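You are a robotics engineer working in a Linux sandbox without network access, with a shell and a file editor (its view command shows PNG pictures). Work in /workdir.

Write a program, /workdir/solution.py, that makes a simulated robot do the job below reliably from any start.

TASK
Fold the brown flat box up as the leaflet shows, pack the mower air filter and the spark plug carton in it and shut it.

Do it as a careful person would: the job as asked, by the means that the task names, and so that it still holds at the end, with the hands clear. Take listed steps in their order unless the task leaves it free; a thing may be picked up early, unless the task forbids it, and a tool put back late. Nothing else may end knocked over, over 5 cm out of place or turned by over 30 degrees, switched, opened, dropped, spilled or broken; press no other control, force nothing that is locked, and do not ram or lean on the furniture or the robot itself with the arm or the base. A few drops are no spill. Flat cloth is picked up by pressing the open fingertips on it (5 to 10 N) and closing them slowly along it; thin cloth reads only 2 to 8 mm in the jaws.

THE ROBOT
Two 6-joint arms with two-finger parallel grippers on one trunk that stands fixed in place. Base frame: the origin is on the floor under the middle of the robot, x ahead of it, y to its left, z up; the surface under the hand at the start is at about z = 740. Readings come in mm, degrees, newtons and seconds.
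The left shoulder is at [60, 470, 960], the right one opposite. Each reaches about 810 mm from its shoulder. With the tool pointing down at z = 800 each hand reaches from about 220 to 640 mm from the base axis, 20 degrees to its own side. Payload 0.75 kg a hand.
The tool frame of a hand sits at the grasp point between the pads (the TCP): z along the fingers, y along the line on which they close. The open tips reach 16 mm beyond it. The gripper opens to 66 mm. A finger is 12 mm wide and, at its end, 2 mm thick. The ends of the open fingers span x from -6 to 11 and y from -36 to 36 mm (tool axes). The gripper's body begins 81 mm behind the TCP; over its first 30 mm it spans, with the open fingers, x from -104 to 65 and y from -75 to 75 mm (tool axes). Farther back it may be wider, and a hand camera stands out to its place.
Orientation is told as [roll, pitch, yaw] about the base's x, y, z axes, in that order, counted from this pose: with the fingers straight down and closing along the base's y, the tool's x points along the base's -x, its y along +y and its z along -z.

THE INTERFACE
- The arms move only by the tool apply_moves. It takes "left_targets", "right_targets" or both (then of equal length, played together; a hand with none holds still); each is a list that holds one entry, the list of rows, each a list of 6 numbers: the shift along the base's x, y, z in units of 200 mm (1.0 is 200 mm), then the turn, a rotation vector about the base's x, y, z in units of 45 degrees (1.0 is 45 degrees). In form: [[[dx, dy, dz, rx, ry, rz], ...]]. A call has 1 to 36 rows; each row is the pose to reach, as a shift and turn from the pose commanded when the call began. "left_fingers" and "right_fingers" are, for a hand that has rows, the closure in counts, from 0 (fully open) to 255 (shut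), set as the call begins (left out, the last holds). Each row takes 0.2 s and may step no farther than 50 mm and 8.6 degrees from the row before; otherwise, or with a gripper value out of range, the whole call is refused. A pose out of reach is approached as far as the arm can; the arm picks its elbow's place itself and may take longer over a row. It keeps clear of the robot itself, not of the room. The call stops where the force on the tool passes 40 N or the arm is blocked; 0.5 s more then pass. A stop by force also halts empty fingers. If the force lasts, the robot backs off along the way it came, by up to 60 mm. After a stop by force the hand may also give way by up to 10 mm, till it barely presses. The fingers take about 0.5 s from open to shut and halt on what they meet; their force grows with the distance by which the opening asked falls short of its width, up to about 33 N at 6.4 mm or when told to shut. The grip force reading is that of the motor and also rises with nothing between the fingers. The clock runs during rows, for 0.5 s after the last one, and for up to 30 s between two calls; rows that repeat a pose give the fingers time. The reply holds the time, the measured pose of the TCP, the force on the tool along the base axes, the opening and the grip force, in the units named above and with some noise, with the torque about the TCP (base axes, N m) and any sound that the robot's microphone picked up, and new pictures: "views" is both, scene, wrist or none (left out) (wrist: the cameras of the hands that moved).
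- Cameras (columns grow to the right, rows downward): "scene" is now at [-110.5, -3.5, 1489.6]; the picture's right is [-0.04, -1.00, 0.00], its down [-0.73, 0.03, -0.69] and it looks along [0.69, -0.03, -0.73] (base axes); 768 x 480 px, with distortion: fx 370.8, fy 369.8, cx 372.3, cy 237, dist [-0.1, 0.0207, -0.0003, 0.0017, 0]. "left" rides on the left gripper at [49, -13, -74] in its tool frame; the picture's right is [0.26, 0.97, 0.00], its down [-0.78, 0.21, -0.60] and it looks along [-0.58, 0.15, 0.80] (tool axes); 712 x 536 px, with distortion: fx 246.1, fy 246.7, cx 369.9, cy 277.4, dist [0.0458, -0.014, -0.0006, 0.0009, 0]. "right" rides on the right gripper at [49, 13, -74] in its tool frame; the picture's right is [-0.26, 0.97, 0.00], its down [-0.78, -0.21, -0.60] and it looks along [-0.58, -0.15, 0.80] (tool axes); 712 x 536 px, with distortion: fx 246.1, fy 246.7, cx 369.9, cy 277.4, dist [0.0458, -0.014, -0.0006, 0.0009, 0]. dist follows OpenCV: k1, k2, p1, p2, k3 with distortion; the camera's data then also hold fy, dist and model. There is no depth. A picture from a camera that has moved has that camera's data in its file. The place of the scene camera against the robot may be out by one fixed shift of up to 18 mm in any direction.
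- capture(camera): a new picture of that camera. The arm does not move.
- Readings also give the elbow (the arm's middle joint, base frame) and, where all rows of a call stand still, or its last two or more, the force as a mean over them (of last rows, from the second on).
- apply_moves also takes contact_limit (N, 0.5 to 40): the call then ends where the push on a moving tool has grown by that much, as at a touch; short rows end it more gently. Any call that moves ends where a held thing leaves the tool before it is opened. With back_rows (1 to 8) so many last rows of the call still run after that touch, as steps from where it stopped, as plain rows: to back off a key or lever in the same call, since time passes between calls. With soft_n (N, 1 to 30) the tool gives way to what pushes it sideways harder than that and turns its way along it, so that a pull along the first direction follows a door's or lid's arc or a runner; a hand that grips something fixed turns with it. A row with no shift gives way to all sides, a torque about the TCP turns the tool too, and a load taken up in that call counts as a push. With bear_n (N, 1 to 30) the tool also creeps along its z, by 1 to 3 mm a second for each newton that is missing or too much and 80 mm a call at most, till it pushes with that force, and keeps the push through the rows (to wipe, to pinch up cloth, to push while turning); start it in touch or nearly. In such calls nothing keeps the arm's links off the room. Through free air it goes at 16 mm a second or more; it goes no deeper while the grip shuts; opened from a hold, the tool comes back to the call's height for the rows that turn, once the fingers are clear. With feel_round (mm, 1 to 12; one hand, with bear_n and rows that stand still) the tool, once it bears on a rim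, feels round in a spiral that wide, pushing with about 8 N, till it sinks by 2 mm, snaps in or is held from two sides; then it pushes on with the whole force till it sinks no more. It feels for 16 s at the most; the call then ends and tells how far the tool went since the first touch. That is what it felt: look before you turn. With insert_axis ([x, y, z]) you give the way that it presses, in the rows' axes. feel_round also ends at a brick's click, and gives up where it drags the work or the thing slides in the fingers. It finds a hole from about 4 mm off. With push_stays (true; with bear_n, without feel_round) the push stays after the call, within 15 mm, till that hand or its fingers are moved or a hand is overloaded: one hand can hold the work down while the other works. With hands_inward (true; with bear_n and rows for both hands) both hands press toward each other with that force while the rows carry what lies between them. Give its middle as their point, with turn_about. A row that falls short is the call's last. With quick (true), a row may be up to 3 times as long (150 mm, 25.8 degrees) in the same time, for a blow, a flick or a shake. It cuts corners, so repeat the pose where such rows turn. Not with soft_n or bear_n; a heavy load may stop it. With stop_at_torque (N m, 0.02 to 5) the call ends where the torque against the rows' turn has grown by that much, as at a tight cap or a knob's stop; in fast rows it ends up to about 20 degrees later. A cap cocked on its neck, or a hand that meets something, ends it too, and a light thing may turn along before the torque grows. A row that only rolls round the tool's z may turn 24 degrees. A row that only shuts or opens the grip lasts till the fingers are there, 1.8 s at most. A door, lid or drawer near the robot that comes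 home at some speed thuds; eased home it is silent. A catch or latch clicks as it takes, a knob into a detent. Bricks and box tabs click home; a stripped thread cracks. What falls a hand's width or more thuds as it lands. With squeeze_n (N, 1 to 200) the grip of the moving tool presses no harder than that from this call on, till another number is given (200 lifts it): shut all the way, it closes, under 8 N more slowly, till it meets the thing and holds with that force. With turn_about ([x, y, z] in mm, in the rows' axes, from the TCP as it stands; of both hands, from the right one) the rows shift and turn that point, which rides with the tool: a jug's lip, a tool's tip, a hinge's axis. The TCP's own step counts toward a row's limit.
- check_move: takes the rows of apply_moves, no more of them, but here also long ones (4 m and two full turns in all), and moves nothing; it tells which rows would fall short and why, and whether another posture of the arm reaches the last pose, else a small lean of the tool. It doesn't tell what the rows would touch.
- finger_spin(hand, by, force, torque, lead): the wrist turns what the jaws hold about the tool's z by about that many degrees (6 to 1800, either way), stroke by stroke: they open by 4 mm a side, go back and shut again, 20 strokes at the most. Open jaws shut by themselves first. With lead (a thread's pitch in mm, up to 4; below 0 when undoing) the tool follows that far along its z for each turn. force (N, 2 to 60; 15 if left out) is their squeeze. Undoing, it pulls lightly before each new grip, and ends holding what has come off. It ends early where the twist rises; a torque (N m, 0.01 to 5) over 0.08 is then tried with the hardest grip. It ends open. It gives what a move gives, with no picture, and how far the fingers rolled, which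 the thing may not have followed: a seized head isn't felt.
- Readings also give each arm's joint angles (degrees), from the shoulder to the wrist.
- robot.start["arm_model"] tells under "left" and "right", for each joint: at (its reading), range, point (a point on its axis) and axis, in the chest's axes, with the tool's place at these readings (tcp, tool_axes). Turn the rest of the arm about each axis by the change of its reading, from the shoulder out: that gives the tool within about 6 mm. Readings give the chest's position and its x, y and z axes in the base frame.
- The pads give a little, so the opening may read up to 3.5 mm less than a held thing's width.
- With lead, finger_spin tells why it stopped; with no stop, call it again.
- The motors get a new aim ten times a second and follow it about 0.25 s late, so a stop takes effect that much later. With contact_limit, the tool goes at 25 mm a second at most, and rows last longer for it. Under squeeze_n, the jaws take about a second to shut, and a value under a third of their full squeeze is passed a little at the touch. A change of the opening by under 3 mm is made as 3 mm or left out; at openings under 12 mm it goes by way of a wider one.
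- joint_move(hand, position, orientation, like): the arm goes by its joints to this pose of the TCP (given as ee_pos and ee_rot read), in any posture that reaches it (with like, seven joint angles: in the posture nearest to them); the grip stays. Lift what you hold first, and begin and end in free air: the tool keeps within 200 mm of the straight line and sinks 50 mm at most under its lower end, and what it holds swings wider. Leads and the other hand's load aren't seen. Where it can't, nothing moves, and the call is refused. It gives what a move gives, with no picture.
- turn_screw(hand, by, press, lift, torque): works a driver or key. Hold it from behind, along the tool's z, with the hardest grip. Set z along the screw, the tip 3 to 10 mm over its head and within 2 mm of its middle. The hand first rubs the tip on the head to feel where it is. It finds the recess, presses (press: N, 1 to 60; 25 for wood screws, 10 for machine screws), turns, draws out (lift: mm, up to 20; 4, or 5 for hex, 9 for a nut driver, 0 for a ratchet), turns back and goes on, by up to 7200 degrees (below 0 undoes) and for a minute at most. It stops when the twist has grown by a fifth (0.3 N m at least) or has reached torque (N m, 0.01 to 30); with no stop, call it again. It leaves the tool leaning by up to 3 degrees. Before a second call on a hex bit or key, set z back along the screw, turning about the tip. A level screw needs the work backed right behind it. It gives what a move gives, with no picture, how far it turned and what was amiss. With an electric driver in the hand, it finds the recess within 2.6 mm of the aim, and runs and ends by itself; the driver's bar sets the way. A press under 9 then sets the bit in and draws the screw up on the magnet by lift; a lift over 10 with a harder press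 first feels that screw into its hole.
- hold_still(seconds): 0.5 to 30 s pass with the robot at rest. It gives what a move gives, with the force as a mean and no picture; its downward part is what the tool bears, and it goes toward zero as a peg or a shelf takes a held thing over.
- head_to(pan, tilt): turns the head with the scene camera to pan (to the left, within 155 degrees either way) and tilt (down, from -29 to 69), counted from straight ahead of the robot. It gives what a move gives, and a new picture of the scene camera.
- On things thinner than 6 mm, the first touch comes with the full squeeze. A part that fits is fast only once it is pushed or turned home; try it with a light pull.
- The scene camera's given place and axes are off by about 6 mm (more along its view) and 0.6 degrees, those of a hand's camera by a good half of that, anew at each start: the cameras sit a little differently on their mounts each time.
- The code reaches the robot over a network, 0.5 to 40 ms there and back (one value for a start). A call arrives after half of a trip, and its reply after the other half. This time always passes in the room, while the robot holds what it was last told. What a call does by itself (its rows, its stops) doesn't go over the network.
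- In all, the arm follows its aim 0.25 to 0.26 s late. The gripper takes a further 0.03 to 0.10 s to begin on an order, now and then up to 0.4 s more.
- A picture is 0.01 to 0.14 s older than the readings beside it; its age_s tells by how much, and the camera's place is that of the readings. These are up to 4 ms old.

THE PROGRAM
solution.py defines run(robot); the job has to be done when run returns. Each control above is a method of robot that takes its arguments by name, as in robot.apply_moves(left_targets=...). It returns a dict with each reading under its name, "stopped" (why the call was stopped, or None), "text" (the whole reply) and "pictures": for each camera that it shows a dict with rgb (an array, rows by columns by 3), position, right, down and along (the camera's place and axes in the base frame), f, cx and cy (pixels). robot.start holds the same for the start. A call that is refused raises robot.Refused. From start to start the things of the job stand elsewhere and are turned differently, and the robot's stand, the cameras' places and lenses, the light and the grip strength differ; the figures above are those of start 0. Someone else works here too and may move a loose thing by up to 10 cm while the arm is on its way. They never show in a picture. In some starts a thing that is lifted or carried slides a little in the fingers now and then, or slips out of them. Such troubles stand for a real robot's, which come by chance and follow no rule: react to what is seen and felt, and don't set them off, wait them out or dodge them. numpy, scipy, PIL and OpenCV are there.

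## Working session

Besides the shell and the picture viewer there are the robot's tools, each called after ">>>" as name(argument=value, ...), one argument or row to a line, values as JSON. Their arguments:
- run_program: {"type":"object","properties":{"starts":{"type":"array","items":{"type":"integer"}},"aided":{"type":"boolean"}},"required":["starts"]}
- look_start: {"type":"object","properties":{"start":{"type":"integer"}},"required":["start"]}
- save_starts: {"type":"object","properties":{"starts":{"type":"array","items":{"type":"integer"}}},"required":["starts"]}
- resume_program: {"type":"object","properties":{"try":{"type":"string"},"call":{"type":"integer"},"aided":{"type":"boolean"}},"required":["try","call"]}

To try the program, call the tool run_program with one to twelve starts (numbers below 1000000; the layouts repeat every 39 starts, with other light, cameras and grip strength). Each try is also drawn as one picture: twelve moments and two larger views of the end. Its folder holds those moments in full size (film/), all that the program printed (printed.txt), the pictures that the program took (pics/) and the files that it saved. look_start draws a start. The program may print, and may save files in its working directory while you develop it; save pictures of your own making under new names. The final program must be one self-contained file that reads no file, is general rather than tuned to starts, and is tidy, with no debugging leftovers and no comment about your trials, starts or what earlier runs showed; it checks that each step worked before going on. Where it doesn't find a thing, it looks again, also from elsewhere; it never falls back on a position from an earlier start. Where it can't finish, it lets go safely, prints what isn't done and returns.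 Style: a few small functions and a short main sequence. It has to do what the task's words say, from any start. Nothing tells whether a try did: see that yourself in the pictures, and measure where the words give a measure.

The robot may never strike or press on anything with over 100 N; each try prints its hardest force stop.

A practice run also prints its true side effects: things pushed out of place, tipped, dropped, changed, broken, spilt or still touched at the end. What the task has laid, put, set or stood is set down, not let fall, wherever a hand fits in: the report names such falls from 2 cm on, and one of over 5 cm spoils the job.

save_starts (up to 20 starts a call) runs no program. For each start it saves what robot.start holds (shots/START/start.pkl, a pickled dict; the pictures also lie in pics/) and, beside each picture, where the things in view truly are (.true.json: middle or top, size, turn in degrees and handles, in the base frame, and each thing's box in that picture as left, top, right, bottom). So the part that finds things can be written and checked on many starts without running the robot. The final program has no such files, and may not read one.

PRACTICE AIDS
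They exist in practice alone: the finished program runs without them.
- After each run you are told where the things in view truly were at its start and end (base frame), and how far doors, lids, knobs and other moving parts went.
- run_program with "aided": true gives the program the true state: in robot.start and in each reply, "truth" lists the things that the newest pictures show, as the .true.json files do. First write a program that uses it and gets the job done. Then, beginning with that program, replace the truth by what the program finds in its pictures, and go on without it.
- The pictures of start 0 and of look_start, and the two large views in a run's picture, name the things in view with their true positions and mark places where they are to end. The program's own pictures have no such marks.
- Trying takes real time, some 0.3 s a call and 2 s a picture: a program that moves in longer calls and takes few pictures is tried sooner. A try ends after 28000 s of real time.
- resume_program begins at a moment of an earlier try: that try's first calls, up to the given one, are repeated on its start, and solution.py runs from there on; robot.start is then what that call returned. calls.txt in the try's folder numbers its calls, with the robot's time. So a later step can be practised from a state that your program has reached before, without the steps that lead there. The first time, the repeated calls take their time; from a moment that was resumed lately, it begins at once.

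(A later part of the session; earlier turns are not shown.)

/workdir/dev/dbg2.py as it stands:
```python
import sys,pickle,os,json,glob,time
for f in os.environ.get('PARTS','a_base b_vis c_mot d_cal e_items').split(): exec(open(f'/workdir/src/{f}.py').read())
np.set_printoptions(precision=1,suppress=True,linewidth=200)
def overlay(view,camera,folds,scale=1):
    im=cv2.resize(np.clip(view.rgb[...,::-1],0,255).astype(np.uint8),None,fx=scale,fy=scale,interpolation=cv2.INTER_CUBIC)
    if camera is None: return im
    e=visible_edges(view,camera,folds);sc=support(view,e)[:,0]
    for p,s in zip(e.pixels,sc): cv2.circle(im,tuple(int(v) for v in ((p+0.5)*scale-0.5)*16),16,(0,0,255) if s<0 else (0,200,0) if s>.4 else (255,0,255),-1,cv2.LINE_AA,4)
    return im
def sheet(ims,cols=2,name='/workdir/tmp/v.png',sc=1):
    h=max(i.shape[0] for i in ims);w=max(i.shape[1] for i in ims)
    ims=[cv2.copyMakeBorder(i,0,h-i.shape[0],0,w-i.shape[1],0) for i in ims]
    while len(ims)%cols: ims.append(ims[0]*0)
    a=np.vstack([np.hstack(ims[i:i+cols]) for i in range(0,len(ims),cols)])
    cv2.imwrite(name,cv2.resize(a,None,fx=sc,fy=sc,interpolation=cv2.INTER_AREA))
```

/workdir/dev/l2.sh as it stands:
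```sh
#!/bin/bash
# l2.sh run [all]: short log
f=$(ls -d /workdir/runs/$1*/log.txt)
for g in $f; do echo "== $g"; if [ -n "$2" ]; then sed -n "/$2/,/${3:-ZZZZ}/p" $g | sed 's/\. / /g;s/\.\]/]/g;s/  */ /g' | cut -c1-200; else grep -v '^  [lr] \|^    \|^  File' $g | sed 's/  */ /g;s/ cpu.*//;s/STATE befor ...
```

```bash
cd /workdir && cat dev/wrap.py && cat src/b_vis.py
```

```text
# ======================= DEV WRAPPER (not part of the final program)
import pickle,traceback,time
np.set_printoptions(precision=1,suppress=True,linewidth=220)
LOG=[];SEEN={};BEL={};TXT=open('log.txt','w');RIG=[]
def note(*a):
    print(*a,file=TXT); TXT.flush()
TN={'right side':'side+','left side':'side-','front wall':'front','wall top':'rim','inner wall':'inner','back wall':'back','lid':'lid','lid flap':'flap',
 'right front ear':'front ear+','left front ear':'front ear-','right back ear':'back ear+','left back ear':'back ear-','right lid wing':'wing+','left lid wing':'wing-'}
def tfolds(o): return {TN[t['name'][15:]]:t['now'] for t in o.get('truth') or [] if t['name'][15:] in TN}
def tru(o,force=False):
    f=tfolds(o);out=[]
    for t in o.get('truth') or []:
        k={'brown flat box':'B','mower air filter':'F','spark plug carton':'C'}.get(t['name'])
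        if k:
            s=f"{k}{[round(v) for v in t['centre']]}{t['yaw']:.0f}"+(f"t{t['tilt']}" if t['tilt'] else '')
            if s!=SEEN.get(k) or (force and k=='B'): out.append(s);SEEN[k]=s
    return ' '.join(out+[f'{k}={f[k]:.1f}' for k in CREASES if k in f and abs(f[k]-SEEN.get(k,0))>0.5 and not SEEN.update({k:f[k]})])
def told(rig,hand,done):
    arm=rig.arms[hand];C=rig.belief.box();T=inv(C)@arm.tool();G=inv(C)@arm.goal()
    tips=apply(T,[PAD-Y*arm.opening/2,PAD+Y*arm.opening/2]).round()
    note(' ',hand[0],*(tips if arm.opening>1 else tips[:1]),'e',(T-G)[:3,3].round(),'P',round(arm.press),'F',(np.array(rig.reply[hand+'_contact_force'])@C[:3,:3]).round(),'w',arm.opening,*(['g',round(g)] if (g:=rig.reply[hand+'_grasp_force'])>3 and arm.opening>.5 else []),'t',round(rig.reply['clock']),tru(rig.reply))
def patch(owner,name,after):
    f=getattr(owner,name) if owner else globals()[name]
    def g(*a,**k):
        r=f(*a,**k);after(r,*a,**k);return r
    setattr(owner,name,g) if owner else globals().update({name:g})
patch(Rig,'move',lambda r,rig,hand,*a,**k:told(rig,hand,r))
def _take(r,rig,reply):
    if reply.get('stopped'): note('STOP',reply['stopped'][:150])
    if 'out of reach' in reply['text']: note('STOP reach',[l for l in reply['text'].splitlines() if 'out of reach' in l])
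    if reply.get('heard'): note('HEARD',reply['heard'])
patch(Rig,'take',_take)
def keep(views,belief,**extra):
    ids=[]
    for v in views:
        old=[i for i,e in enumerate(LOG) if e['id'] is v.reply]
        e=dict(id=v.reply,camera=v.name,after=(belief.x.copy(),belief.cov.copy()),**extra)
        if old: e['before']=LOG[old[0]].get('before');LOG[old[0]]=e
        else: LOG.append(e)
        ids.append(old[0] if old else len(LOG)-1)
    return ids
_refit=refit
def refit(belief,views,choices):
    before=(belief.x.copy(),belief.cov.copy());t0=time.process_time()
    r=_refit(belief,views,choices);sc=[support(v,belief.edges(v,belief.x)) for v in views]
    note('LOOK',keep(views,belief,before=before,choices=choices),'ok' if r else 'BAD',*[f'{(s>.4).sum()}/{(s<0).sum()}' for s in sc],belief['box'],' '.join(f'{k}={v:.0f}' for k,v in belief.folds().items() if (k in choices or abs(v-BEL.get(k,0))>1.5) and not BEL.update({k:v})),'| TRUE',tru(views[0].reply,True),tru(views[-1].reply),
        *[f'!!{k}={a:.0f}' for k,a in {**tfolds(views[0].reply),**tfolds(views[-1].reply)}.items() if abs(a-belief[k])>6],f'cpu {time.process_time()-t0:.1f}')
    return r
def _fit(r,view,camera,item):
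    note('ITEM',keep([view],RIG[0].belief,item=item.name,place=r),view.name,item.name,None if r is None else (r[:2,3],round(np.degrees(np.arctan2(r[1,0],r[0,0])))),'| TRUE',*[(t['centre'],t['yaw']) for t in view.reply.get('truth') or [] if t['name'].endswith(item.name)])
patch(None,'fit_item',_fit)
patch(None,'calibrate',lambda r,rig,hand:note('CAL',hand,r,rig.belief[hand+' joints'],rig.belief[hand+' mount'],rig.belief['box'],tru(rig.reply,True)))
def peek(rig,camera='scene',tag=''):
    v=rig.view(camera);note('PEEK',keep([v],rig.belief),tag,tru(v.reply))
def save_state(rig,name):
    d=dict(clock=rig.reply['clock'],x=rig.belief.x,cov=rig.belief.cov,arms={h:{k:v for k,v in a.__dict__.items() if k!='belief'} for h,a in rig.arms.items()})
    pickle.dump(d,open(f'state_{rig.robot.n+rig.robot.base}.pkl','wb'));note('STATE before',name,'call',rig.robot.n+rig.robot.base,'clock',rig.reply['clock'],'real',round(time.time()-T0))
def load_state(rig,run,call):
    import glob
    d=pickle.load(open(glob.glob(f'/workdir/runs/{run}*/state_{call}.pkl')[0],'rb'));rig.robot.base=call
    rig.belief.x,rig.belief.cov=d['x'],d['cov']
    for h,a in rig.arms.items(): a.__dict__.update(d['arms'][h])
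def auto(rig):
    import glob
    best=min(((sum(np.abs(d['arms'][h]['joints']-a.joints).sum() for h,a in rig.arms.items()),-int(f.split('state_')[1][:-4]) if abs(d.get('clock',1e9)-rig.reply['clock'])<.2 else 0,f) for f in sorted(glob.glob('/workdir/runs/*/state_*.pkl')) if f.split('/')[3]>='057' and 'x' in (d:=pickle.load(open(f,'rb')))))
    note('RESUME',best);load_state(rig,best[2].split('/')[3],int(best[2].split('state_')[1][:-4]))
def marked(name):
    f=globals()[name]
    def g(rig,*a,**k):
        save_state(rig,name+' '+' '.join(str(getattr(x,'name',x)) for x in a if isinstance(x,(str,int,float,Item))));return f(rig,*a,**k)
    g.__name__=name;globals()[name]=g
for _n in 'slide_box turn_box pinch fold_ear raise_front push_over seat_inner_wall lift_lid carry tip_lid tuck_flap'.split()+[s.__name__ for s in STEPS]: marked(_n)
STEPS=[globals()[s.__name__] for s in STEPS]
class Counted:
    def __init__(s,r): s.r=r;s.n=s.base=0;s.start=r.start;s.Refused=r.Refused
    def __getattr__(s,k):
        f=getattr(s.r,k)
        def g(*a,**kw):
            s.n+=1;return f(*a,**kw)
        return g
def dump():
    out=[]
    for e in LOG:
        o=dict(e['id']);p=dict(o['pictures'][e['camera']]);p['rgb']=cv2.imencode('.png',np.ascontiguousarray(p['rgb']))[1];o['pictures']={e['camera']:p}
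        out.append({**e,'id':None,'reply':o})
    pickle.dump(out,open('log.pkl','wb'))
def steps(rig,first,last=None):
    for step in STEPS[STEPS.index(first):None if last is None else STEPS.index(last)+1]: step(rig)
def run(robot):
    global T0;T0=time.time()
    rig=Rig(Counted(robot));RIG[:]=[rig]
    try: main(rig);note('DONE');print('done')
    except Exception as e:
        note(traceback.format_exc());print('FAILED',repr(e)[:200])
    save_state(rig,'end');peek(rig);dump()


# ---------------------------------------------------------------- seeing the box

DECK = (168.0, 900.0)  # x and z of the front edge of the robot's own deck


class View:
    """An undistorted picture with the robot's deck blacked out, and the camera's pose as it was read."""

    def __init__(self, camera, reply):
        picture = reply['pictures'][camera]
        self.name, self.reply = camera, reply
        self.matrix = np.array([[picture['f'], 0, picture['cx']],
                                [0, picture.get('fy', picture['f']), picture['cy']], [0, 0, 1]])
        rgb, dist = np.ascontiguousarray(picture['rgb']), np.array(picture.get('dist', np.zeros(5)), float)
        self.rgb = cv2.GaussianBlur(cv2.undistort(rgb, self.matrix, dist).astype(np.float32), (0, 0), 0.7)
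        axes = np.array([picture['right'], picture['down'], picture['along']], float).T
        self.pose = pose(Rotation.from_matrix(axes).as_matrix(), picture['position'])
        if self.pose[2, 3] > DECK[1]:
            everywhere = np.dstack(np.indices(rgb.shape[:2])[::-1])
            self.rgb[self.places(self.pose, everywhere, DECK[1])[..., 0] < DECK[0]] = 0

    def pixels(self, camera, points):
        """The pixels of points, which are given in the same frame as the camera's pose."""
        image = apply(inv(camera), points) @ self.matrix.T
        return image[..., :2] / np.maximum(image[..., 2:], 1.0)

    def places(self, camera, pixels, height):
        """The base x, y at which the rays through pixels come down to a height."""
        rays = np.insert(pixels, 2, 1, -1) @ inv(self.matrix).T @ camera[:3, :3].T
        return camera[:2, 3] + rays[..., :2] * (height - camera[2, 3]) / np.minimum(rays[..., 2:], -1e-3)

    def colours(self, pixels):
        pixels = pixels.astype(np.float32)
        return cv2.remap(self.rgb, pixels[..., 0], pixels[..., 1], cv2.INTER_LINEAR)

    def profiles(self, pixels, normals, offsets):
        """The colours along short lines across edges."""
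        lines = pixels[:, None] + normals[:, None] * np.asarray(offsets, float)[:, None]
        return self.colours(lines) if len(lines) else np.zeros((0, len(offsets), 3))

    def plan(self, camera, height, cell):
        """The picture as a plan of a level plane over the table, and the base x, y of each of its cells."""
        grid = np.stack(np.meshgrid(np.arange(60, 800, cell), np.arange(-520, 700, cell), indexing='ij'), -1)
        return self.colours(self.pixels(camera, np.dstack([grid, np.full(grid.shape[:2], height)]))), grid


def warmth(rgb):
    """Above zero on brown card, below zero on the blue table."""
    return (rgb[..., 0] - rgb[..., 2]) / (rgb.sum(-1) + 30)


def is_card(rgb):
    return rgb[..., 0] - rgb[..., 2] > np.clip(0.06 * rgb.sum(-1), 15, 32)


def is_table(rgb):
    return (warmth(rgb) < -0.02) & (rgb.sum(-1) > 110)


def inside(outline, points):
    """Which points lie inside a polygon."""
    a, b = outline, np.roll(outline, -1, 0)
    x, y = points[:, :1], points[:, 1:2]
    crossing = (a[:, 1] > y) != (b[:, 1] > y)
    cut = a[:, 0] + (y - a[:, 1]) * (b[:, 0] - a[:, 0]) / (b[:, 1] - a[:, 1] + 1e-12)
    return (crossing & (x < cut)).sum(1) % 2 == 1


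def first_hits(frames, eye, points):
    """For the rays from the eye through the points: the first panel met (-1: none) and how far past the point."""
    nearest, panel = np.full(len(points), np.inf), np.full(len(points), -1)
    lengths = np.linalg.norm(points - eye, axis=1)
    for index, (name, (_, _, _, outline)) in enumerate(PANELS.items()):
        back = inv(frames[name])
        origin = apply(back, eye)
        rays = apply(back, points) - origin
        for level in (0.0, CARD):
            share = (level - origin[2]) / (rays[:, 2] + 1e-12)
            past = (share - 1) * lengths
            hit = (share > 0) & (past < nearest) & inside(outline, origin[:2] + rays[:, :2] * share[:, None])
            nearest[hit], panel[hit] = past[hit], index
    return panel, nearest


def edge_samples(spacing=5.0):
    """Points along all panels' edges in the flat box: panel index, point, outward normal."""
    owners, points, normals = [], [], []
    for index, (_, _, _, outline) in enumerate(PANELS.values()):
        for a, b in zip(outline, np.roll(outline, -1, 0)):
            count = int(np.linalg.norm(b - a) / spacing)
            along = unit(b - a)
            for share in (np.arange(count) + 0.5) / max(count, 1):
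                owners.append(index)
                points.append([*(a + (b - a) * share), CARD / 2])
                normals.append([along[1], -along[0], 0])
    return np.array(owners), np.array(points), np.array(normals)


EDGE_OWNER, EDGE_POINT, EDGE_NORMAL = edge_samples()
Edges = namedtuple('Edges', 'owners flat pixels normals outer')


def folded(owners, flat, folds):
    """Where points of the flat box's panels lie when it is folded."""
    frames = panel_frames(folds)
    stack = np.array([frames[name] for name in PANELS])[owners]
    return np.einsum('nij,nj->ni', stack[:, :3, :3], flat) + stack[:, :3, 3]


def visible_edges(view, camera, folds):
    """The edge points that a camera (pose in the box's frame) sees: their panel, their place on the flat box,
    their pixel, their outward direction in the picture, and whether they belong to the box's outline."""
    points, eye, frames = folded(EDGE_OWNER, EDGE_POINT, folds), camera[:3, 3], panel_frames(folds)
    outward, face = (folded(EDGE_OWNER, EDGE_POINT + step, folds) - points for step in (EDGE_NORMAL, Z))
    along = np.cross(face, outward)
    across = unit(np.cross(along, points - eye))
    across *= np.sign((across * outward).sum(1, keepdims=True))
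    lift = np.sign((across * face).sum(1, keepdims=True)) * CARD / 2
    points = points + face * lift
    pixels, depth = view.pixels(camera, points), (points - eye) @ camera[:3, 2:3]
    normals = unit((view.pixels(camera, points + along) - pixels)[:, ::-1] * [1, -1] + 1e-9)
    normals *= np.sign(((view.pixels(camera, points + across) - pixels) * normals).sum(1, keepdims=True))
    margin = across * np.maximum(2.0, 2.5 * depth / view.matrix[0, 0])
    front, _ = first_hits(frames, eye, points - margin)
    behind, past = first_hits(frames, eye, points + margin)
    height, width = view.rgb.shape[:2]
    good = ((depth[:, 0] > 25) & (pixels > 3).all(1) & (pixels < [width - 4, height - 4]).all(1)
            & (front == EDGE_OWNER) & (behind != EDGE_OWNER) & (past > -2))
    return Edges(*(part[good] for part in (EDGE_OWNER, EDGE_POINT + Z * lift, pixels, normals, behind < 0)))


def peak(slope, best):
    """Sub-pixel place of each row's maximum near the column `best`."""
    rows, best = np.arange(len(best)), np.clip(best, 1, slope.shape[1] - 2)
    low, top, high = slope[rows, best - 1], slope[rows, best], slope[rows, best + 1]
    return best + np.clip(0.5 * (high - low) / np.maximum(2 * top - low - high, 1e-3), -1, 1)


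def find_outline(view, edges, reach):
    """How many pixels along each normal the card ends and the table begins (nan where that is not seen)."""
    offsets = np.arange(-reach - 5, reach + 6.0)
    rgb = view.profiles(edges.pixels, edges.normals, offsets)
    signal = rgb[..., 0] - rgb[..., 2]
    slope = signal[:, 4:-6] - signal[:, 6:-4]
    likely = is_card(rgb[:, 2:-8]) & is_table(rgb[:, 8:-2]) & (rgb[:, 10:].sum(-1) > 110)
    score = np.where(likely, slope / (1 + (offsets[5:-5] / reach) ** 2), 0)
    return np.where(score.max(1) > 4, peak(slope, score.argmax(1)) - reach, np.nan)


def support(view, edges, reach=0):
    """For each edge point and each pixel that it may lie off along its normal, up to `reach`:
    up to 1 where the picture shows an edge, -1 where it contradicts."""
    rgb = view.profiles(edges.pixels, edges.normals, np.arange(-reach - 3, reach + 4))
    warm, light, card, table = warmth(rgb), np.log(rgb.sum(-1) + 30), is_card(rgb), is_table(rgb)
    wrong = table[:, :-6] | np.where(edges.outer[:, None], card[:, 6:], table[:, 6:])
    step = np.abs(light[:, 2:-4] - light[:, 4:-2]) + 3 * np.abs(warm[:, 2:-4] - warm[:, 4:-2])
    return np.where(wrong, -1, np.tanh(step / 0.3) * (card[:, :-6] | card[:, 2:-4]))


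def search_box(view, camera, folds, cell=4.0, half=105):
    """Rough x, y and turn of a box that is folded like this, wherever it is in a picture; None if it is not there."""
    rgb, grid = view.plan(camera, TABLE + CARD, cell)
    evidence = np.pad((is_card(rgb) & (rgb.sum(-1) > 150)).astype(np.float32) - is_table(rgb), half)
    frames, eye, best = panel_frames(folds), camera[:3, 3] - [370, 120, TABLE], (0.4, None)
    for yaw in range(-180, 180, 3):
        shape = np.zeros((2 * half + 1,) * 2, np.uint8)
        for name, (_, _, _, outline) in PANELS.items():
            rays = apply(pose(turn(Z, yaw)) @ frames[name], np.pad(outline, ((0, 0), (0, 1)))) - eye
            corners = (eye - rays * eye[2] / rays[:, 2:])[:, 1::-1] / cell + half
            cv2.fillPoly(shape, [np.round(corners).astype(np.int32)], 1)
        stencil = 2.0 * shape - cv2.dilate(shape, np.ones((7, 7), np.uint8))
        score = cv2.matchTemplate(evidence, stencil.astype(np.float32), cv2.TM_CCORR) / shape.sum()
        if score.max() > best[0]:
            best = (score.max(), [*grid[np.unravel_index(score.argmax(), score.shape)], yaw])
    return best[1]


def finger_outline():
    """Points on the open fingertips' outline in the tool's frame, with the outline's direction and outer side."""
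    points = []
    for s in (1, -1):
        points += [([x, s * 33, 16], X, Z) for x in np.linspace(0.8, 6.8, 6)]
        for d in np.linspace(4, 28, 9):
            points.append(([-1.2 - 0.18 * d, s * 33, 16 - d], [-0.18, 0, -1], -X))
            points.append(([8.85 + 0.2 * d, s * (34 + 0.42 * d), 16 - d], [0.2, s * 0.42, -1], X + s * Y))
    return np.array(points, float).transpose(1, 0, 2)


def mount_shift(view):
    """How far a hand's camera sits from its nominal mount, from where it sees the open fingertips; None if unclear."""
    points, along, outward = finger_outline()
    mount, shift = inv(read_pose(view.reply, view.name)) @ view.pose, np.zeros(3)

    def pixels(shift, extra=0):
        return view.pixels(mount, points + extra - shift)

    for reach in (22, 14, 8, 4, 4):
        start = pixels(shift)
        normals = unit((pixels(shift, along) - start)[:, ::-1] * [1, -1])
        normals *= np.sign(((pixels(shift, outward) - start) * normals).sum(1, keepdims=True))
        light = view.profiles(start, normals, np.arange(-reach - 1, reach + 2)).sum(-1)
        slope = light[:, 2:] - light[:, :-2]
        best = (slope / (light[:, 1:-1] + 100)).argmax(1)
        target = start + normals * (peak(slope, best) - reach)[:, None]
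        fit = least_squares(lambda x: np.r_[((pixels(x) - target) * normals).sum(1), x / 6], shift, loss='soft_l1')
        shift = fit.x
    return shift if np.median(np.abs(fit.fun)) < 1.3 else None


class Belief:
    """A Kalman filter over what is only roughly known: the joints' zero errors, the cameras' mounts,
    the box's place on the table and the angles of its creases."""

    SURE = 1e-3
    SPREAD = {'left joints': [1.2] * 3 + [3.0] * 3, 'left mount': [3.0] * 3 + [0.25] * 3,
              'right joints': [1.2] * 3 + [3.0] * 3, 'right mount': [3.0] * 3 + [0.25] * 3,
              'scene mount': [12.0] * 3 + [0.6] * 3, 'jitter': [0.6] * 3 + [0.15] * 3, 'box': [20.0, 20.0, 4.0],
              **dict.fromkeys(CREASES, [SURE])}

    def __init__(self):
        ends = np.cumsum([len(spread) for spread in self.SPREAD.values()])
        self.at = {key: np.arange(end - len(spread), end) for (key, spread), end in zip(self.SPREAD.items(), ends)}
        self.forget()

    def forget(self):
        self.cov = np.diag(np.concatenate(list(self.SPREAD.values())) ** 2)
        self.x = np.zeros(len(self.cov))

    def __getitem__(self, key):
        values = self.x[self.at[key]]
        return values[0] if len(values) == 1 else values

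    def expect(self, key, value, spread):
        """Replaces what is known about a quantity."""
        at = self.at[key]
        self.x[at] = value
        self.cov[at, :] = self.cov[:, at] = 0
        self.cov[at, at] = np.square(spread)

    def loosen(self, key, spread):
        self.cov[self.at[key], self.at[key]] += np.square(spread)

    def box(self, x=None):
        return on_table(*(self.x if x is None else x)[self.at['box']])

    def folds(self, x=None):
        return {name: (self.x if x is None else x)[self.at[name][0]] for name in CREASES}

    def panel(self, name):
        """The motion from a panel's place in the flat box to its place in the room."""
        return self.box() @ panel_frames(self.folds())[name]

    def camera(self, view, x=None):
        """The true pose of the camera that took a picture."""
        x, name = self.x if x is None else x, view.name
        error = x[self.at[name + ' mount']] + x[self.at['jitter']] * (name != 'scene')
        error = pose(from_rotvec(error[3:]), error[:3])
        if name == 'scene':
            return view.pose @ error
        joints = read_joints(view.reply, name) + x[self.at[name + ' joints']]
        return forward(name, joints) @ error @ inv(read_pose(view.reply, name)) @ view.pose

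    def edges(self, view, x):
        return visible_edges(view, inv(self.box(x)) @ self.camera(view, x), self.folds(x))

    def slopes(self, view, x, edges, which):
        """How many pixels the edges move along their normals with some entries of the state x."""
        slopes = np.zeros((len(edges.pixels), len(x)))
        for i in which:
            near = x + np.eye(len(x))[i] * 0.01
            points = folded(edges.owners, edges.flat, self.folds(near))
            pixels = view.pixels(inv(self.box(near)) @ self.camera(view, near), points)
            slopes[:, i] = ((pixels - edges.pixels) * edges.normals).sum(1) / 0.01
        return slopes

    def suits(self, views):
        """Whether the pictures show the box as it is believed to be."""
        scores = np.concatenate([support(view, self.edges(view, self.x)) for view in views])
        return (scores > 0.4).sum() > max(50, 4 * (scores < 0).sum())

    def votes(self, view, x, shifts):
        """The support that a picture gives to the state x with the box moved by each of the shifts."""
        edges = self.edges(view, x)
        slopes = self.slopes(view, x, edges, self.at['box'])[:, self.at['box']]
        scores = gaussian_filter1d(support(view, edges, 60), 0.6 if view.name == 'scene' else 1.2)
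        columns = np.clip(shifts @ slopes.T + 60.5, 0, 120).astype(int)
        return scores[np.arange(len(scores)), columns].sum(1)

    def scan(self, views, choices, step, count):
        """Tries the given angles on some creases, with the box moved and turned by up to `count` steps each way,
        and expects what suits the pictures best."""
        shifts = np.array(list(itertools.product(range(-count, count + 1), repeat=3))) * [step, step, step / 4]
        which, tried = [self.at[name][0] for name in choices], []
        for angles in itertools.product(*choices.values()):
            x = self.x.copy()
            x[which] = angles
            merit = sum(self.votes(view, x, shifts) for view in views) - 0.2 * np.linalg.norm(shifts, axis=1)
            tried.append((merit.max() - 0.04 * np.abs(x - self.x).sum(), angles, shifts[merit.argmax()]))
        _, angles, shift = max(tried, key=lambda trial: trial[0])
        self.expect('box', self['box'] + shift, [1.5, 1.5, 0.5])
        for name, angle in zip(choices, angles):
            self.expect(name, angle, 2.5)

    def measure(self, view, x, reach):
        """For the outline's points that a picture shows within `reach` mm of where the state x puts them:
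        how many pixels off they are, how that changes with the state, and the reach in pixels."""
        edges = self.edges(view, x)
        distance = np.linalg.norm(self.box(x)[:3, 3] - self.camera(view, x)[:3, 3])
        reach = max(2, round(reach * view.matrix[0, 0] / distance))
        offsets = find_outline(view, edges, reach)
        slopes = self.slopes(view, x, edges, np.flatnonzero(np.diag(self.cov) > 2 * self.SURE ** 2))
        found = edges.outer & ~np.isnan(offsets)
        return offsets[found], slopes[found], np.full(found.sum(), reach)

    def update(self, views, reaches):
        """Fits the box's outline to pictures, looking ever less far for it."""
        self.expect('jitter', 0.0, self.SPREAD['jitter'])
        prior, x = inv(self.cov), self.x.copy()
        for reach in reaches:
            offsets, slopes, spans = map(np.concatenate, zip(*(self.measure(view, x, reach) for view in views)))
            step = np.zeros(len(x))
            for scale in spans / np.arange(1, 6)[:, None]:
                weight = 1 / (1 + ((offsets - slopes @ step) / scale) ** 2) ** 2 / (scale + 1) ** 2
                information = prior + slopes.T @ (slopes * weight[:, None])
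                step = np.linalg.solve(information, slopes.T @ (weight * offsets) + prior @ (self.x - x))
            x = x + step
        self.x, self.cov = x, inv(information)
```

```bash
cd /workdir && cat dev/v2.py && python3 dev/v2.py 065_start69 7 8
```

```text
# v2.py run idx... : overlays of log.pkl entries (suffix b = before, n = none)
exec(open('/workdir/dev/dbg2.py').read())
def entries(run):
    L=pickle.load(open(glob.glob(f'/workdir/runs/{run}*/log.pkl')[0],'rb'))
    for e in L:
        p=e['reply']['pictures'][e['camera']];p['rgb']=cv2.imdecode(p['rgb'],1)
    return L
def belief_of(e,k='after'):
    b=Belief();b.x,b.cov=(v.copy() for v in e[k]);return b
if __name__=='__main__' and len(sys.argv)>2:
    L=entries(sys.argv[1]);ims=[]
    for a in sys.argv[2:]:
        e=L[int(a.rstrip('bn'))];v=View(e['camera'],e['reply']);b=belief_of(e,'before' if a[-1]=='b' else 'after')
        im=overlay(v,None if a[-1]=='n' else inv(b.box())@b.camera(v),b.folds())
        if e.get('place') is not None and a[-1]!='n':
            it=[i for i in ITEMS if i.name==e['item']][0]
            for p in v.pixels(b.camera(v),item_corners(it,e['place'])): cv2.circle(im,tuple(int(x) for x in p),2,(255,255,0),-1)
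        cv2.putText(im,a,(5,20),0,0.7,(255,255,255),2);ims.append(im)
    sheet(ims,int(os.environ.get('C',2)),sc=float(os.environ.get('S',1)))
```

View /workdir/tmp/v.png

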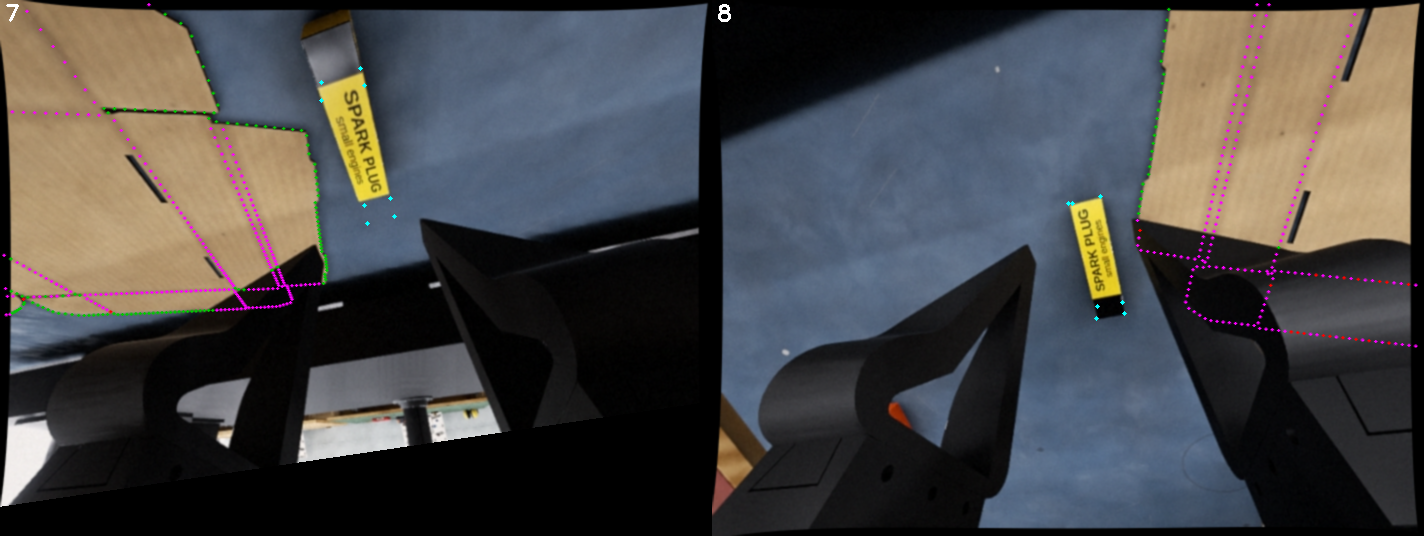

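```bash
cd /workdir && dev/l2.sh 065_start70 'before shut_lid'; dev/l2.sh 065_start73 'before shut_lid' 'before tuck_flap'; dev/l2.sh 065_start54 'before shut_lid' 'before tuck_flap'; S=0.8 python3 dev/v2.py 065_start70 94 95 96n 97n
```

```text
== /workdir/runs/065_start70/log.txt
STATE before shut_lid call 721 clock 1440.4 real 2019
 r [ -0 -189 142] [ -0 -153 155] e [-0 -1 -2] P 0 F [-3 -5 1] w 38.5 t 1444 
LOOK [94, 95] ok 417/3 177/9 [369.7 41.8 -1 ] back=42 lid=-2 | TRUE B[374, 43, 741]-1 cpu 3.1
STATE before tip_lid call 724 clock 1444.4 real 2026
 r [ -1 -78 84] e [-1 -1 1] P 0 F [-1 -2 3] w 0.0 t 1451 
 r [ 1 -77 59] e [1 0 0] P 0 F [-2 -3 3] w 0.0 t 1452 
 r [ 1 -77 55] e [1 1 2] P 0 F [-5 -4 5] w 0.0 t 1454 F[395, 49, 753]89
 r [ 1 -77 54] e [1 1 1] P 22 F [ 4 4 17] w 0.0 t 1455 B[374, 44, 742]0
 l [ -1 286 76] [ -1 290 72] e [-1 -0 0] P 0 F [ 4 -0 -3] w 6.0 t 1461 B[374, 43, 742]0 rim=82.8 inner=96.2
 l [ 1 235 73] e [ 0 1 -1] P 0 F [-5 1 2] w 0.0 t 1463 
 l [ -1 58 164] e [-1 2 -2] P 0 F [-5 5 -0] w 0.0 t 1467 rim=84.9 inner=94.2 back=90.5 lid=11.8
 l [ -0 -7 108] e [-0 2 -1] P 0 F [-4 5 2] w 0.0 t 1470 F[394, 48, 754]89 C[335, 48, 755]-90 rim=90.2 inner=89.0 lid=57.2 side-=89.2 wing-=87.0
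 r [ 1 -77 53] e [ 1 1 -0] P 0 F [-3 -3 4] w 0.0 t 1472 B[374, 43, 741]0 F[395, 48, 753]90 C[336, 48, 754]-89 front=90.1
 r [ -1 -166 136] e [-1 -1 -4] P 0 F [ 1 0 -7] w 0.2 t 1475 B[370, -81, 792]0t29 F[392, -56, 791]92t29 C[333, -54, 792]-89t29 front=89.4 rim=82.0 inner=97.1 back=74.3 lid=39.0 back ear+=89.0 wing-=86.
LOOK [96, 97] BAD 106/174 63/95 [373.2 50.4 4.2] rim=89 inner=90 back=90 lid=61 flap=71 | TRUE B[370, -81, 792]0t29 B[370, -81, 792]0t30 F[392, -56, 791]92t30 C[333, -53, 791]-89t30 !!lid=39 !!rim=82 
LOOK [96, 97] BAD 197/74 27/112 [380.8 -53.3 -73.8] lid=67 flap=82 | TRUE B[370, -81, 792]0t29 F[392, -56, 791]92t29 C[333, -54, 792]-89t29 B[370, -81, 792]0t30 F[392, -56, 791]92t30 C[333, -53, 791]-
 r [ -12 -271 178] e [-1 -1 -3] P 0 F [ 4 4 -4] w 0.0 t 1483 B[358, -221, 825]0t48 F[378, -196, 814]88t48 C[322, -187, 807]-86t48 rim=80.5 inner=98.5 lid=26.5 back ear+=87.6 back ear-=85.6
LOOK [98, 99] BAD 10/177 44/66 [388.1 57.9 -5 ] lid=61 flap=77 | TRUE B[358, -221, 825]0t48 !!rim=80 !!inner=98 !!flap=61 !!lid=26 cpu 2.5
LOOK [98, 99] BAD 171/138 58/117 [ 367.7 -66.5 -106.1] lid=46 flap=82 | TRUE B[358, -221, 825]0t48 !!rim=80 !!inner=98 !!flap=61 !!lid=26 cpu 2.8
 r [ -25 -438 245] e [ 0 -1 1] P 0 F [ 1 0 -5] w 0.0 t 1491 B[345, -431, 896]1t75 F[364, -413, 875]79t75 C[309, -409, 864]-78t75 back=37.7 lid=24.1 back ear-=85.0
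LOOK [100, 101] BAD 0/270 0/2 [393.7 67.3 6.2] lid=72 flap=80 | TRUE B[345, -431, 896]0t75 !!rim=80 !!inner=99 !!back=38 !!lid=24 cpu 2.3
LOOK [100, 101] BAD 146/93 13/78 [ 341.1 -301.3 -83.1] lid=67 flap=85 | TRUE B[345, -431, 896]0t75 !!rim=80 !!inner=99 !!back=38 !!lid=24 cpu 2.7
 r [ -25 -438 247] e [ 1 -1 3] P 0 F [ 4 -0 -2] w 0.0 t 1498 B[346, -431, 898]0t75 F[365, -413, 877]78t75 C[311, -409, 866]-80t75
Traceback (most recent call last):
 File "solution.py", line 1669, in run
 try: main(rig);note('DONE');print('done')
 ~~~~^^^^^
 File "solution.py", line 1674, in main
 steps(rig,survey)
 ~~~~~^^^^^^^^^^^^
 File "solution.py", line 1665, in steps
 for step in STEPS[STEPS.index(first):None if last is None else STEPS.index(last)+1]: step(rig)
 ~~~~^^^^^
 File "solution.py", line 1647, in g
 save_state(rig,name+' '+' '.join(str(getattr(x,'name',x)) for x in a if isinstance(x,(str,int,float,Item))));return f(rig,*a,**k)
 ~^^^^^^^^^^^^
 File "solution.py", line 1535, in shut_lid
 if tip_lid(rig):
 ~~~~~~~^^^^^
 File "solution.py", line 1647, in g
 save_state(rig,name+' '+' '.join(str(getattr(x,'name',x)) for x in a if isinstance(x,(str,int,float,Item))));return f(rig,*a,**k)
 ~^^^^^^^^^^^^
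 File "solution.py", line 1492, in tip_lid
 watch(rig, 'right', {'lid': angles[-1] + np.arange(-12, 10, 3), 'flap': np.arange(42, 85, 8)})
 ~~~~~^^^^^^^^^^^^^^^^^^^^^^^^^^^^^^^^^^^^^^^^^^^^^^^^^^^^^^^^^^^^^^^^^^^^^^^^^^^^^^^^^^^^^^^^^
 File "solution.py", line 879, in watch
 raise Trouble('the box is not found again')
<run_path>.Trouble: the box is not found again

STATE before end call 745 clock 1497.6 real 2140
PEEK [102] 
== /workdir/runs/065_start73/log.txt
STATE before shut_lid call 880 clock 1705.7 real 2392
 r [ -3 -189 143] [ -3 -153 155] e [-3 -1 -1] P 0 F [-4 -4 1] w 38.5 t 1710 
LOOK [114, 115] ok 380/5 189/0 [368.3 43.2 -1.2] back=38 lid=6 | TRUE B[369, 43, 741]-1 !!inner=100 !!wing-=92 cpu 3.2
STATE before tip_lid call 883 clock 1709.7 real 2399
 r [ -1 -79 82] e [-1 -2 -1] P 0 F [ 0 -2 2] w 0.0 t 1716 
 r [ -1 -78 59] e [-1 -0 0] P 0 F [-3 -4 3] w 0.0 t 1718 
 r [ 0 -77 54] e [0 1 1] P 0 F [-4 -4 3] w 0.0 t 1719 
 r [ 0 -77 53] e [ 0 1 -0] P 22 F [ 4 5 16] w 0.0 t 1720 B[369, 43, 742]-1 rim=82.2 inner=96.9
 l [ 1 286 79] [ 1 290 74] e [1 0 1] P 0 F [ 5 0 -4] w 5.9 t 1725 B[368, 43, 742]-1 C[328, 48, 754]90 rim=84.8 inner=94.3
 l [ 1 233 77] e [1 0 2] P 0 F [-2 0 3] w 0.0 t 1727 
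 l [ -0 47 161] e [-0 3 -2] P 0 F [-5 6 1] w 0.0 t 1732 B[368, 42, 742]-1 F[389, 46, 753]89 rim=87.6 inner=91.5 back=90.5 lid=15.5
 l [ 0 -7 109] e [0 1 1] P 0 F [-5 6 2] w 0.0 t 1734 rim=88.5 inner=90.7 lid=56.4
 r [ 1 -77 53] e [0 1 0] P 0 F [-4 -2 2] w 0.0 t 1736 B[368, 41, 741]-1 C[328, 47, 754]90
 r [ 1 -165 139] e [ 1 0 -1] P 0 F [-2 -0 -5] w 0.0 t 1739 B[368, 40, 741]-1 F[389, 44, 753]89 C[328, 46, 754]89
LOOK [116, 117] ok 252/16 149/8 [367.7 39.4 -0.9] rim=89 inner=90 back=90 lid=57 flap=50 | TRUE B[368, 40, 741]-1 !!flap=61 !!wing-=92 cpu 2.8
STATE before tuck_flap call 896 clock 1739.2 real 2449
== /workdir/runs/065_start54/log.txt
STATE before shut_lid call 830 clock 1622.7 real 2236
 r [ -1 -189 141] [ -0 -153 154] e [-0 -1 -2] P 0 F [-5 -5 1] w 38.5 t 1627 
LOOK [112, 113] ok 420/0 155/1 [365.2 39.5 -0.9] back=41 lid=-0 | TRUE B[365, 34, 741]-1 !!wing-=92 cpu 2.9
STATE before tip_lid call 833 clock 1626.7 real 2243
 r [ 0 -77 84] e [0 0 1] P 0 F [ 0 -1 2] w 0.0 t 1633 
 r [ 1 -78 60] e [ 1 -0 1] P 0 F [1 1 3] w 0.0 t 1635 
 r [ 0 -78 53] e [ 0 -1 0] P 0 F [-1 -3 4] w 0.0 t 1636 
 r [ 0 -78 53] e [ 0 -1 -0] P 22 F [ 4 4 18] w 0.0 t 1638 B[365, 34, 742]-1 F[386, 40, 753]88
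 l [ 1 288 76] [ 1 292 71] e [1 1 1] P 0 F [ 6 0 -4] w 5.9 t 1643 F[386, 39, 753]88 rim=81.4 inner=97.6
 l [ -1 234 72] e [-1 -0 -1] P 0 F [-4 1 2] w 0.0 t 1645 
 l [ -1 56 166] e [-1 0 -0] P 0 F [-5 6 1] w 0.0 t 1649 rim=82.5 inner=96.6 back=90.5 lid=11.7
 l [ -1 -8 110] e [-1 0 2] P 0 F [-4 6 2] w 0.0 t 1652 B[364, 34, 742]-1 lid=56.0
 r [ -0 -79 53] e [-0 -1 -0] P 0 F [-4 -4 5] w 0.0 t 1654 B[364, 34, 741]-1
 r [ 0 -165 139] e [ 0 -0 -1] P 0 F [-0 -0 -5] w 0.0 t 1657 B[365, 33, 741]-1 F[386, 38, 753]88 C[326, 41, 754]-91
LOOK [114, 115] ok 263/1 153/3 [365.4 38.1 -0.6] rim=89 inner=90 back=90 lid=57 flap=56 | TRUE B[365, 33, 741]-1 !!wing-=92 !!inner=96 cpu 2.6
STATE before tuck_flap call 847 clock 1656.6 real 2289
```

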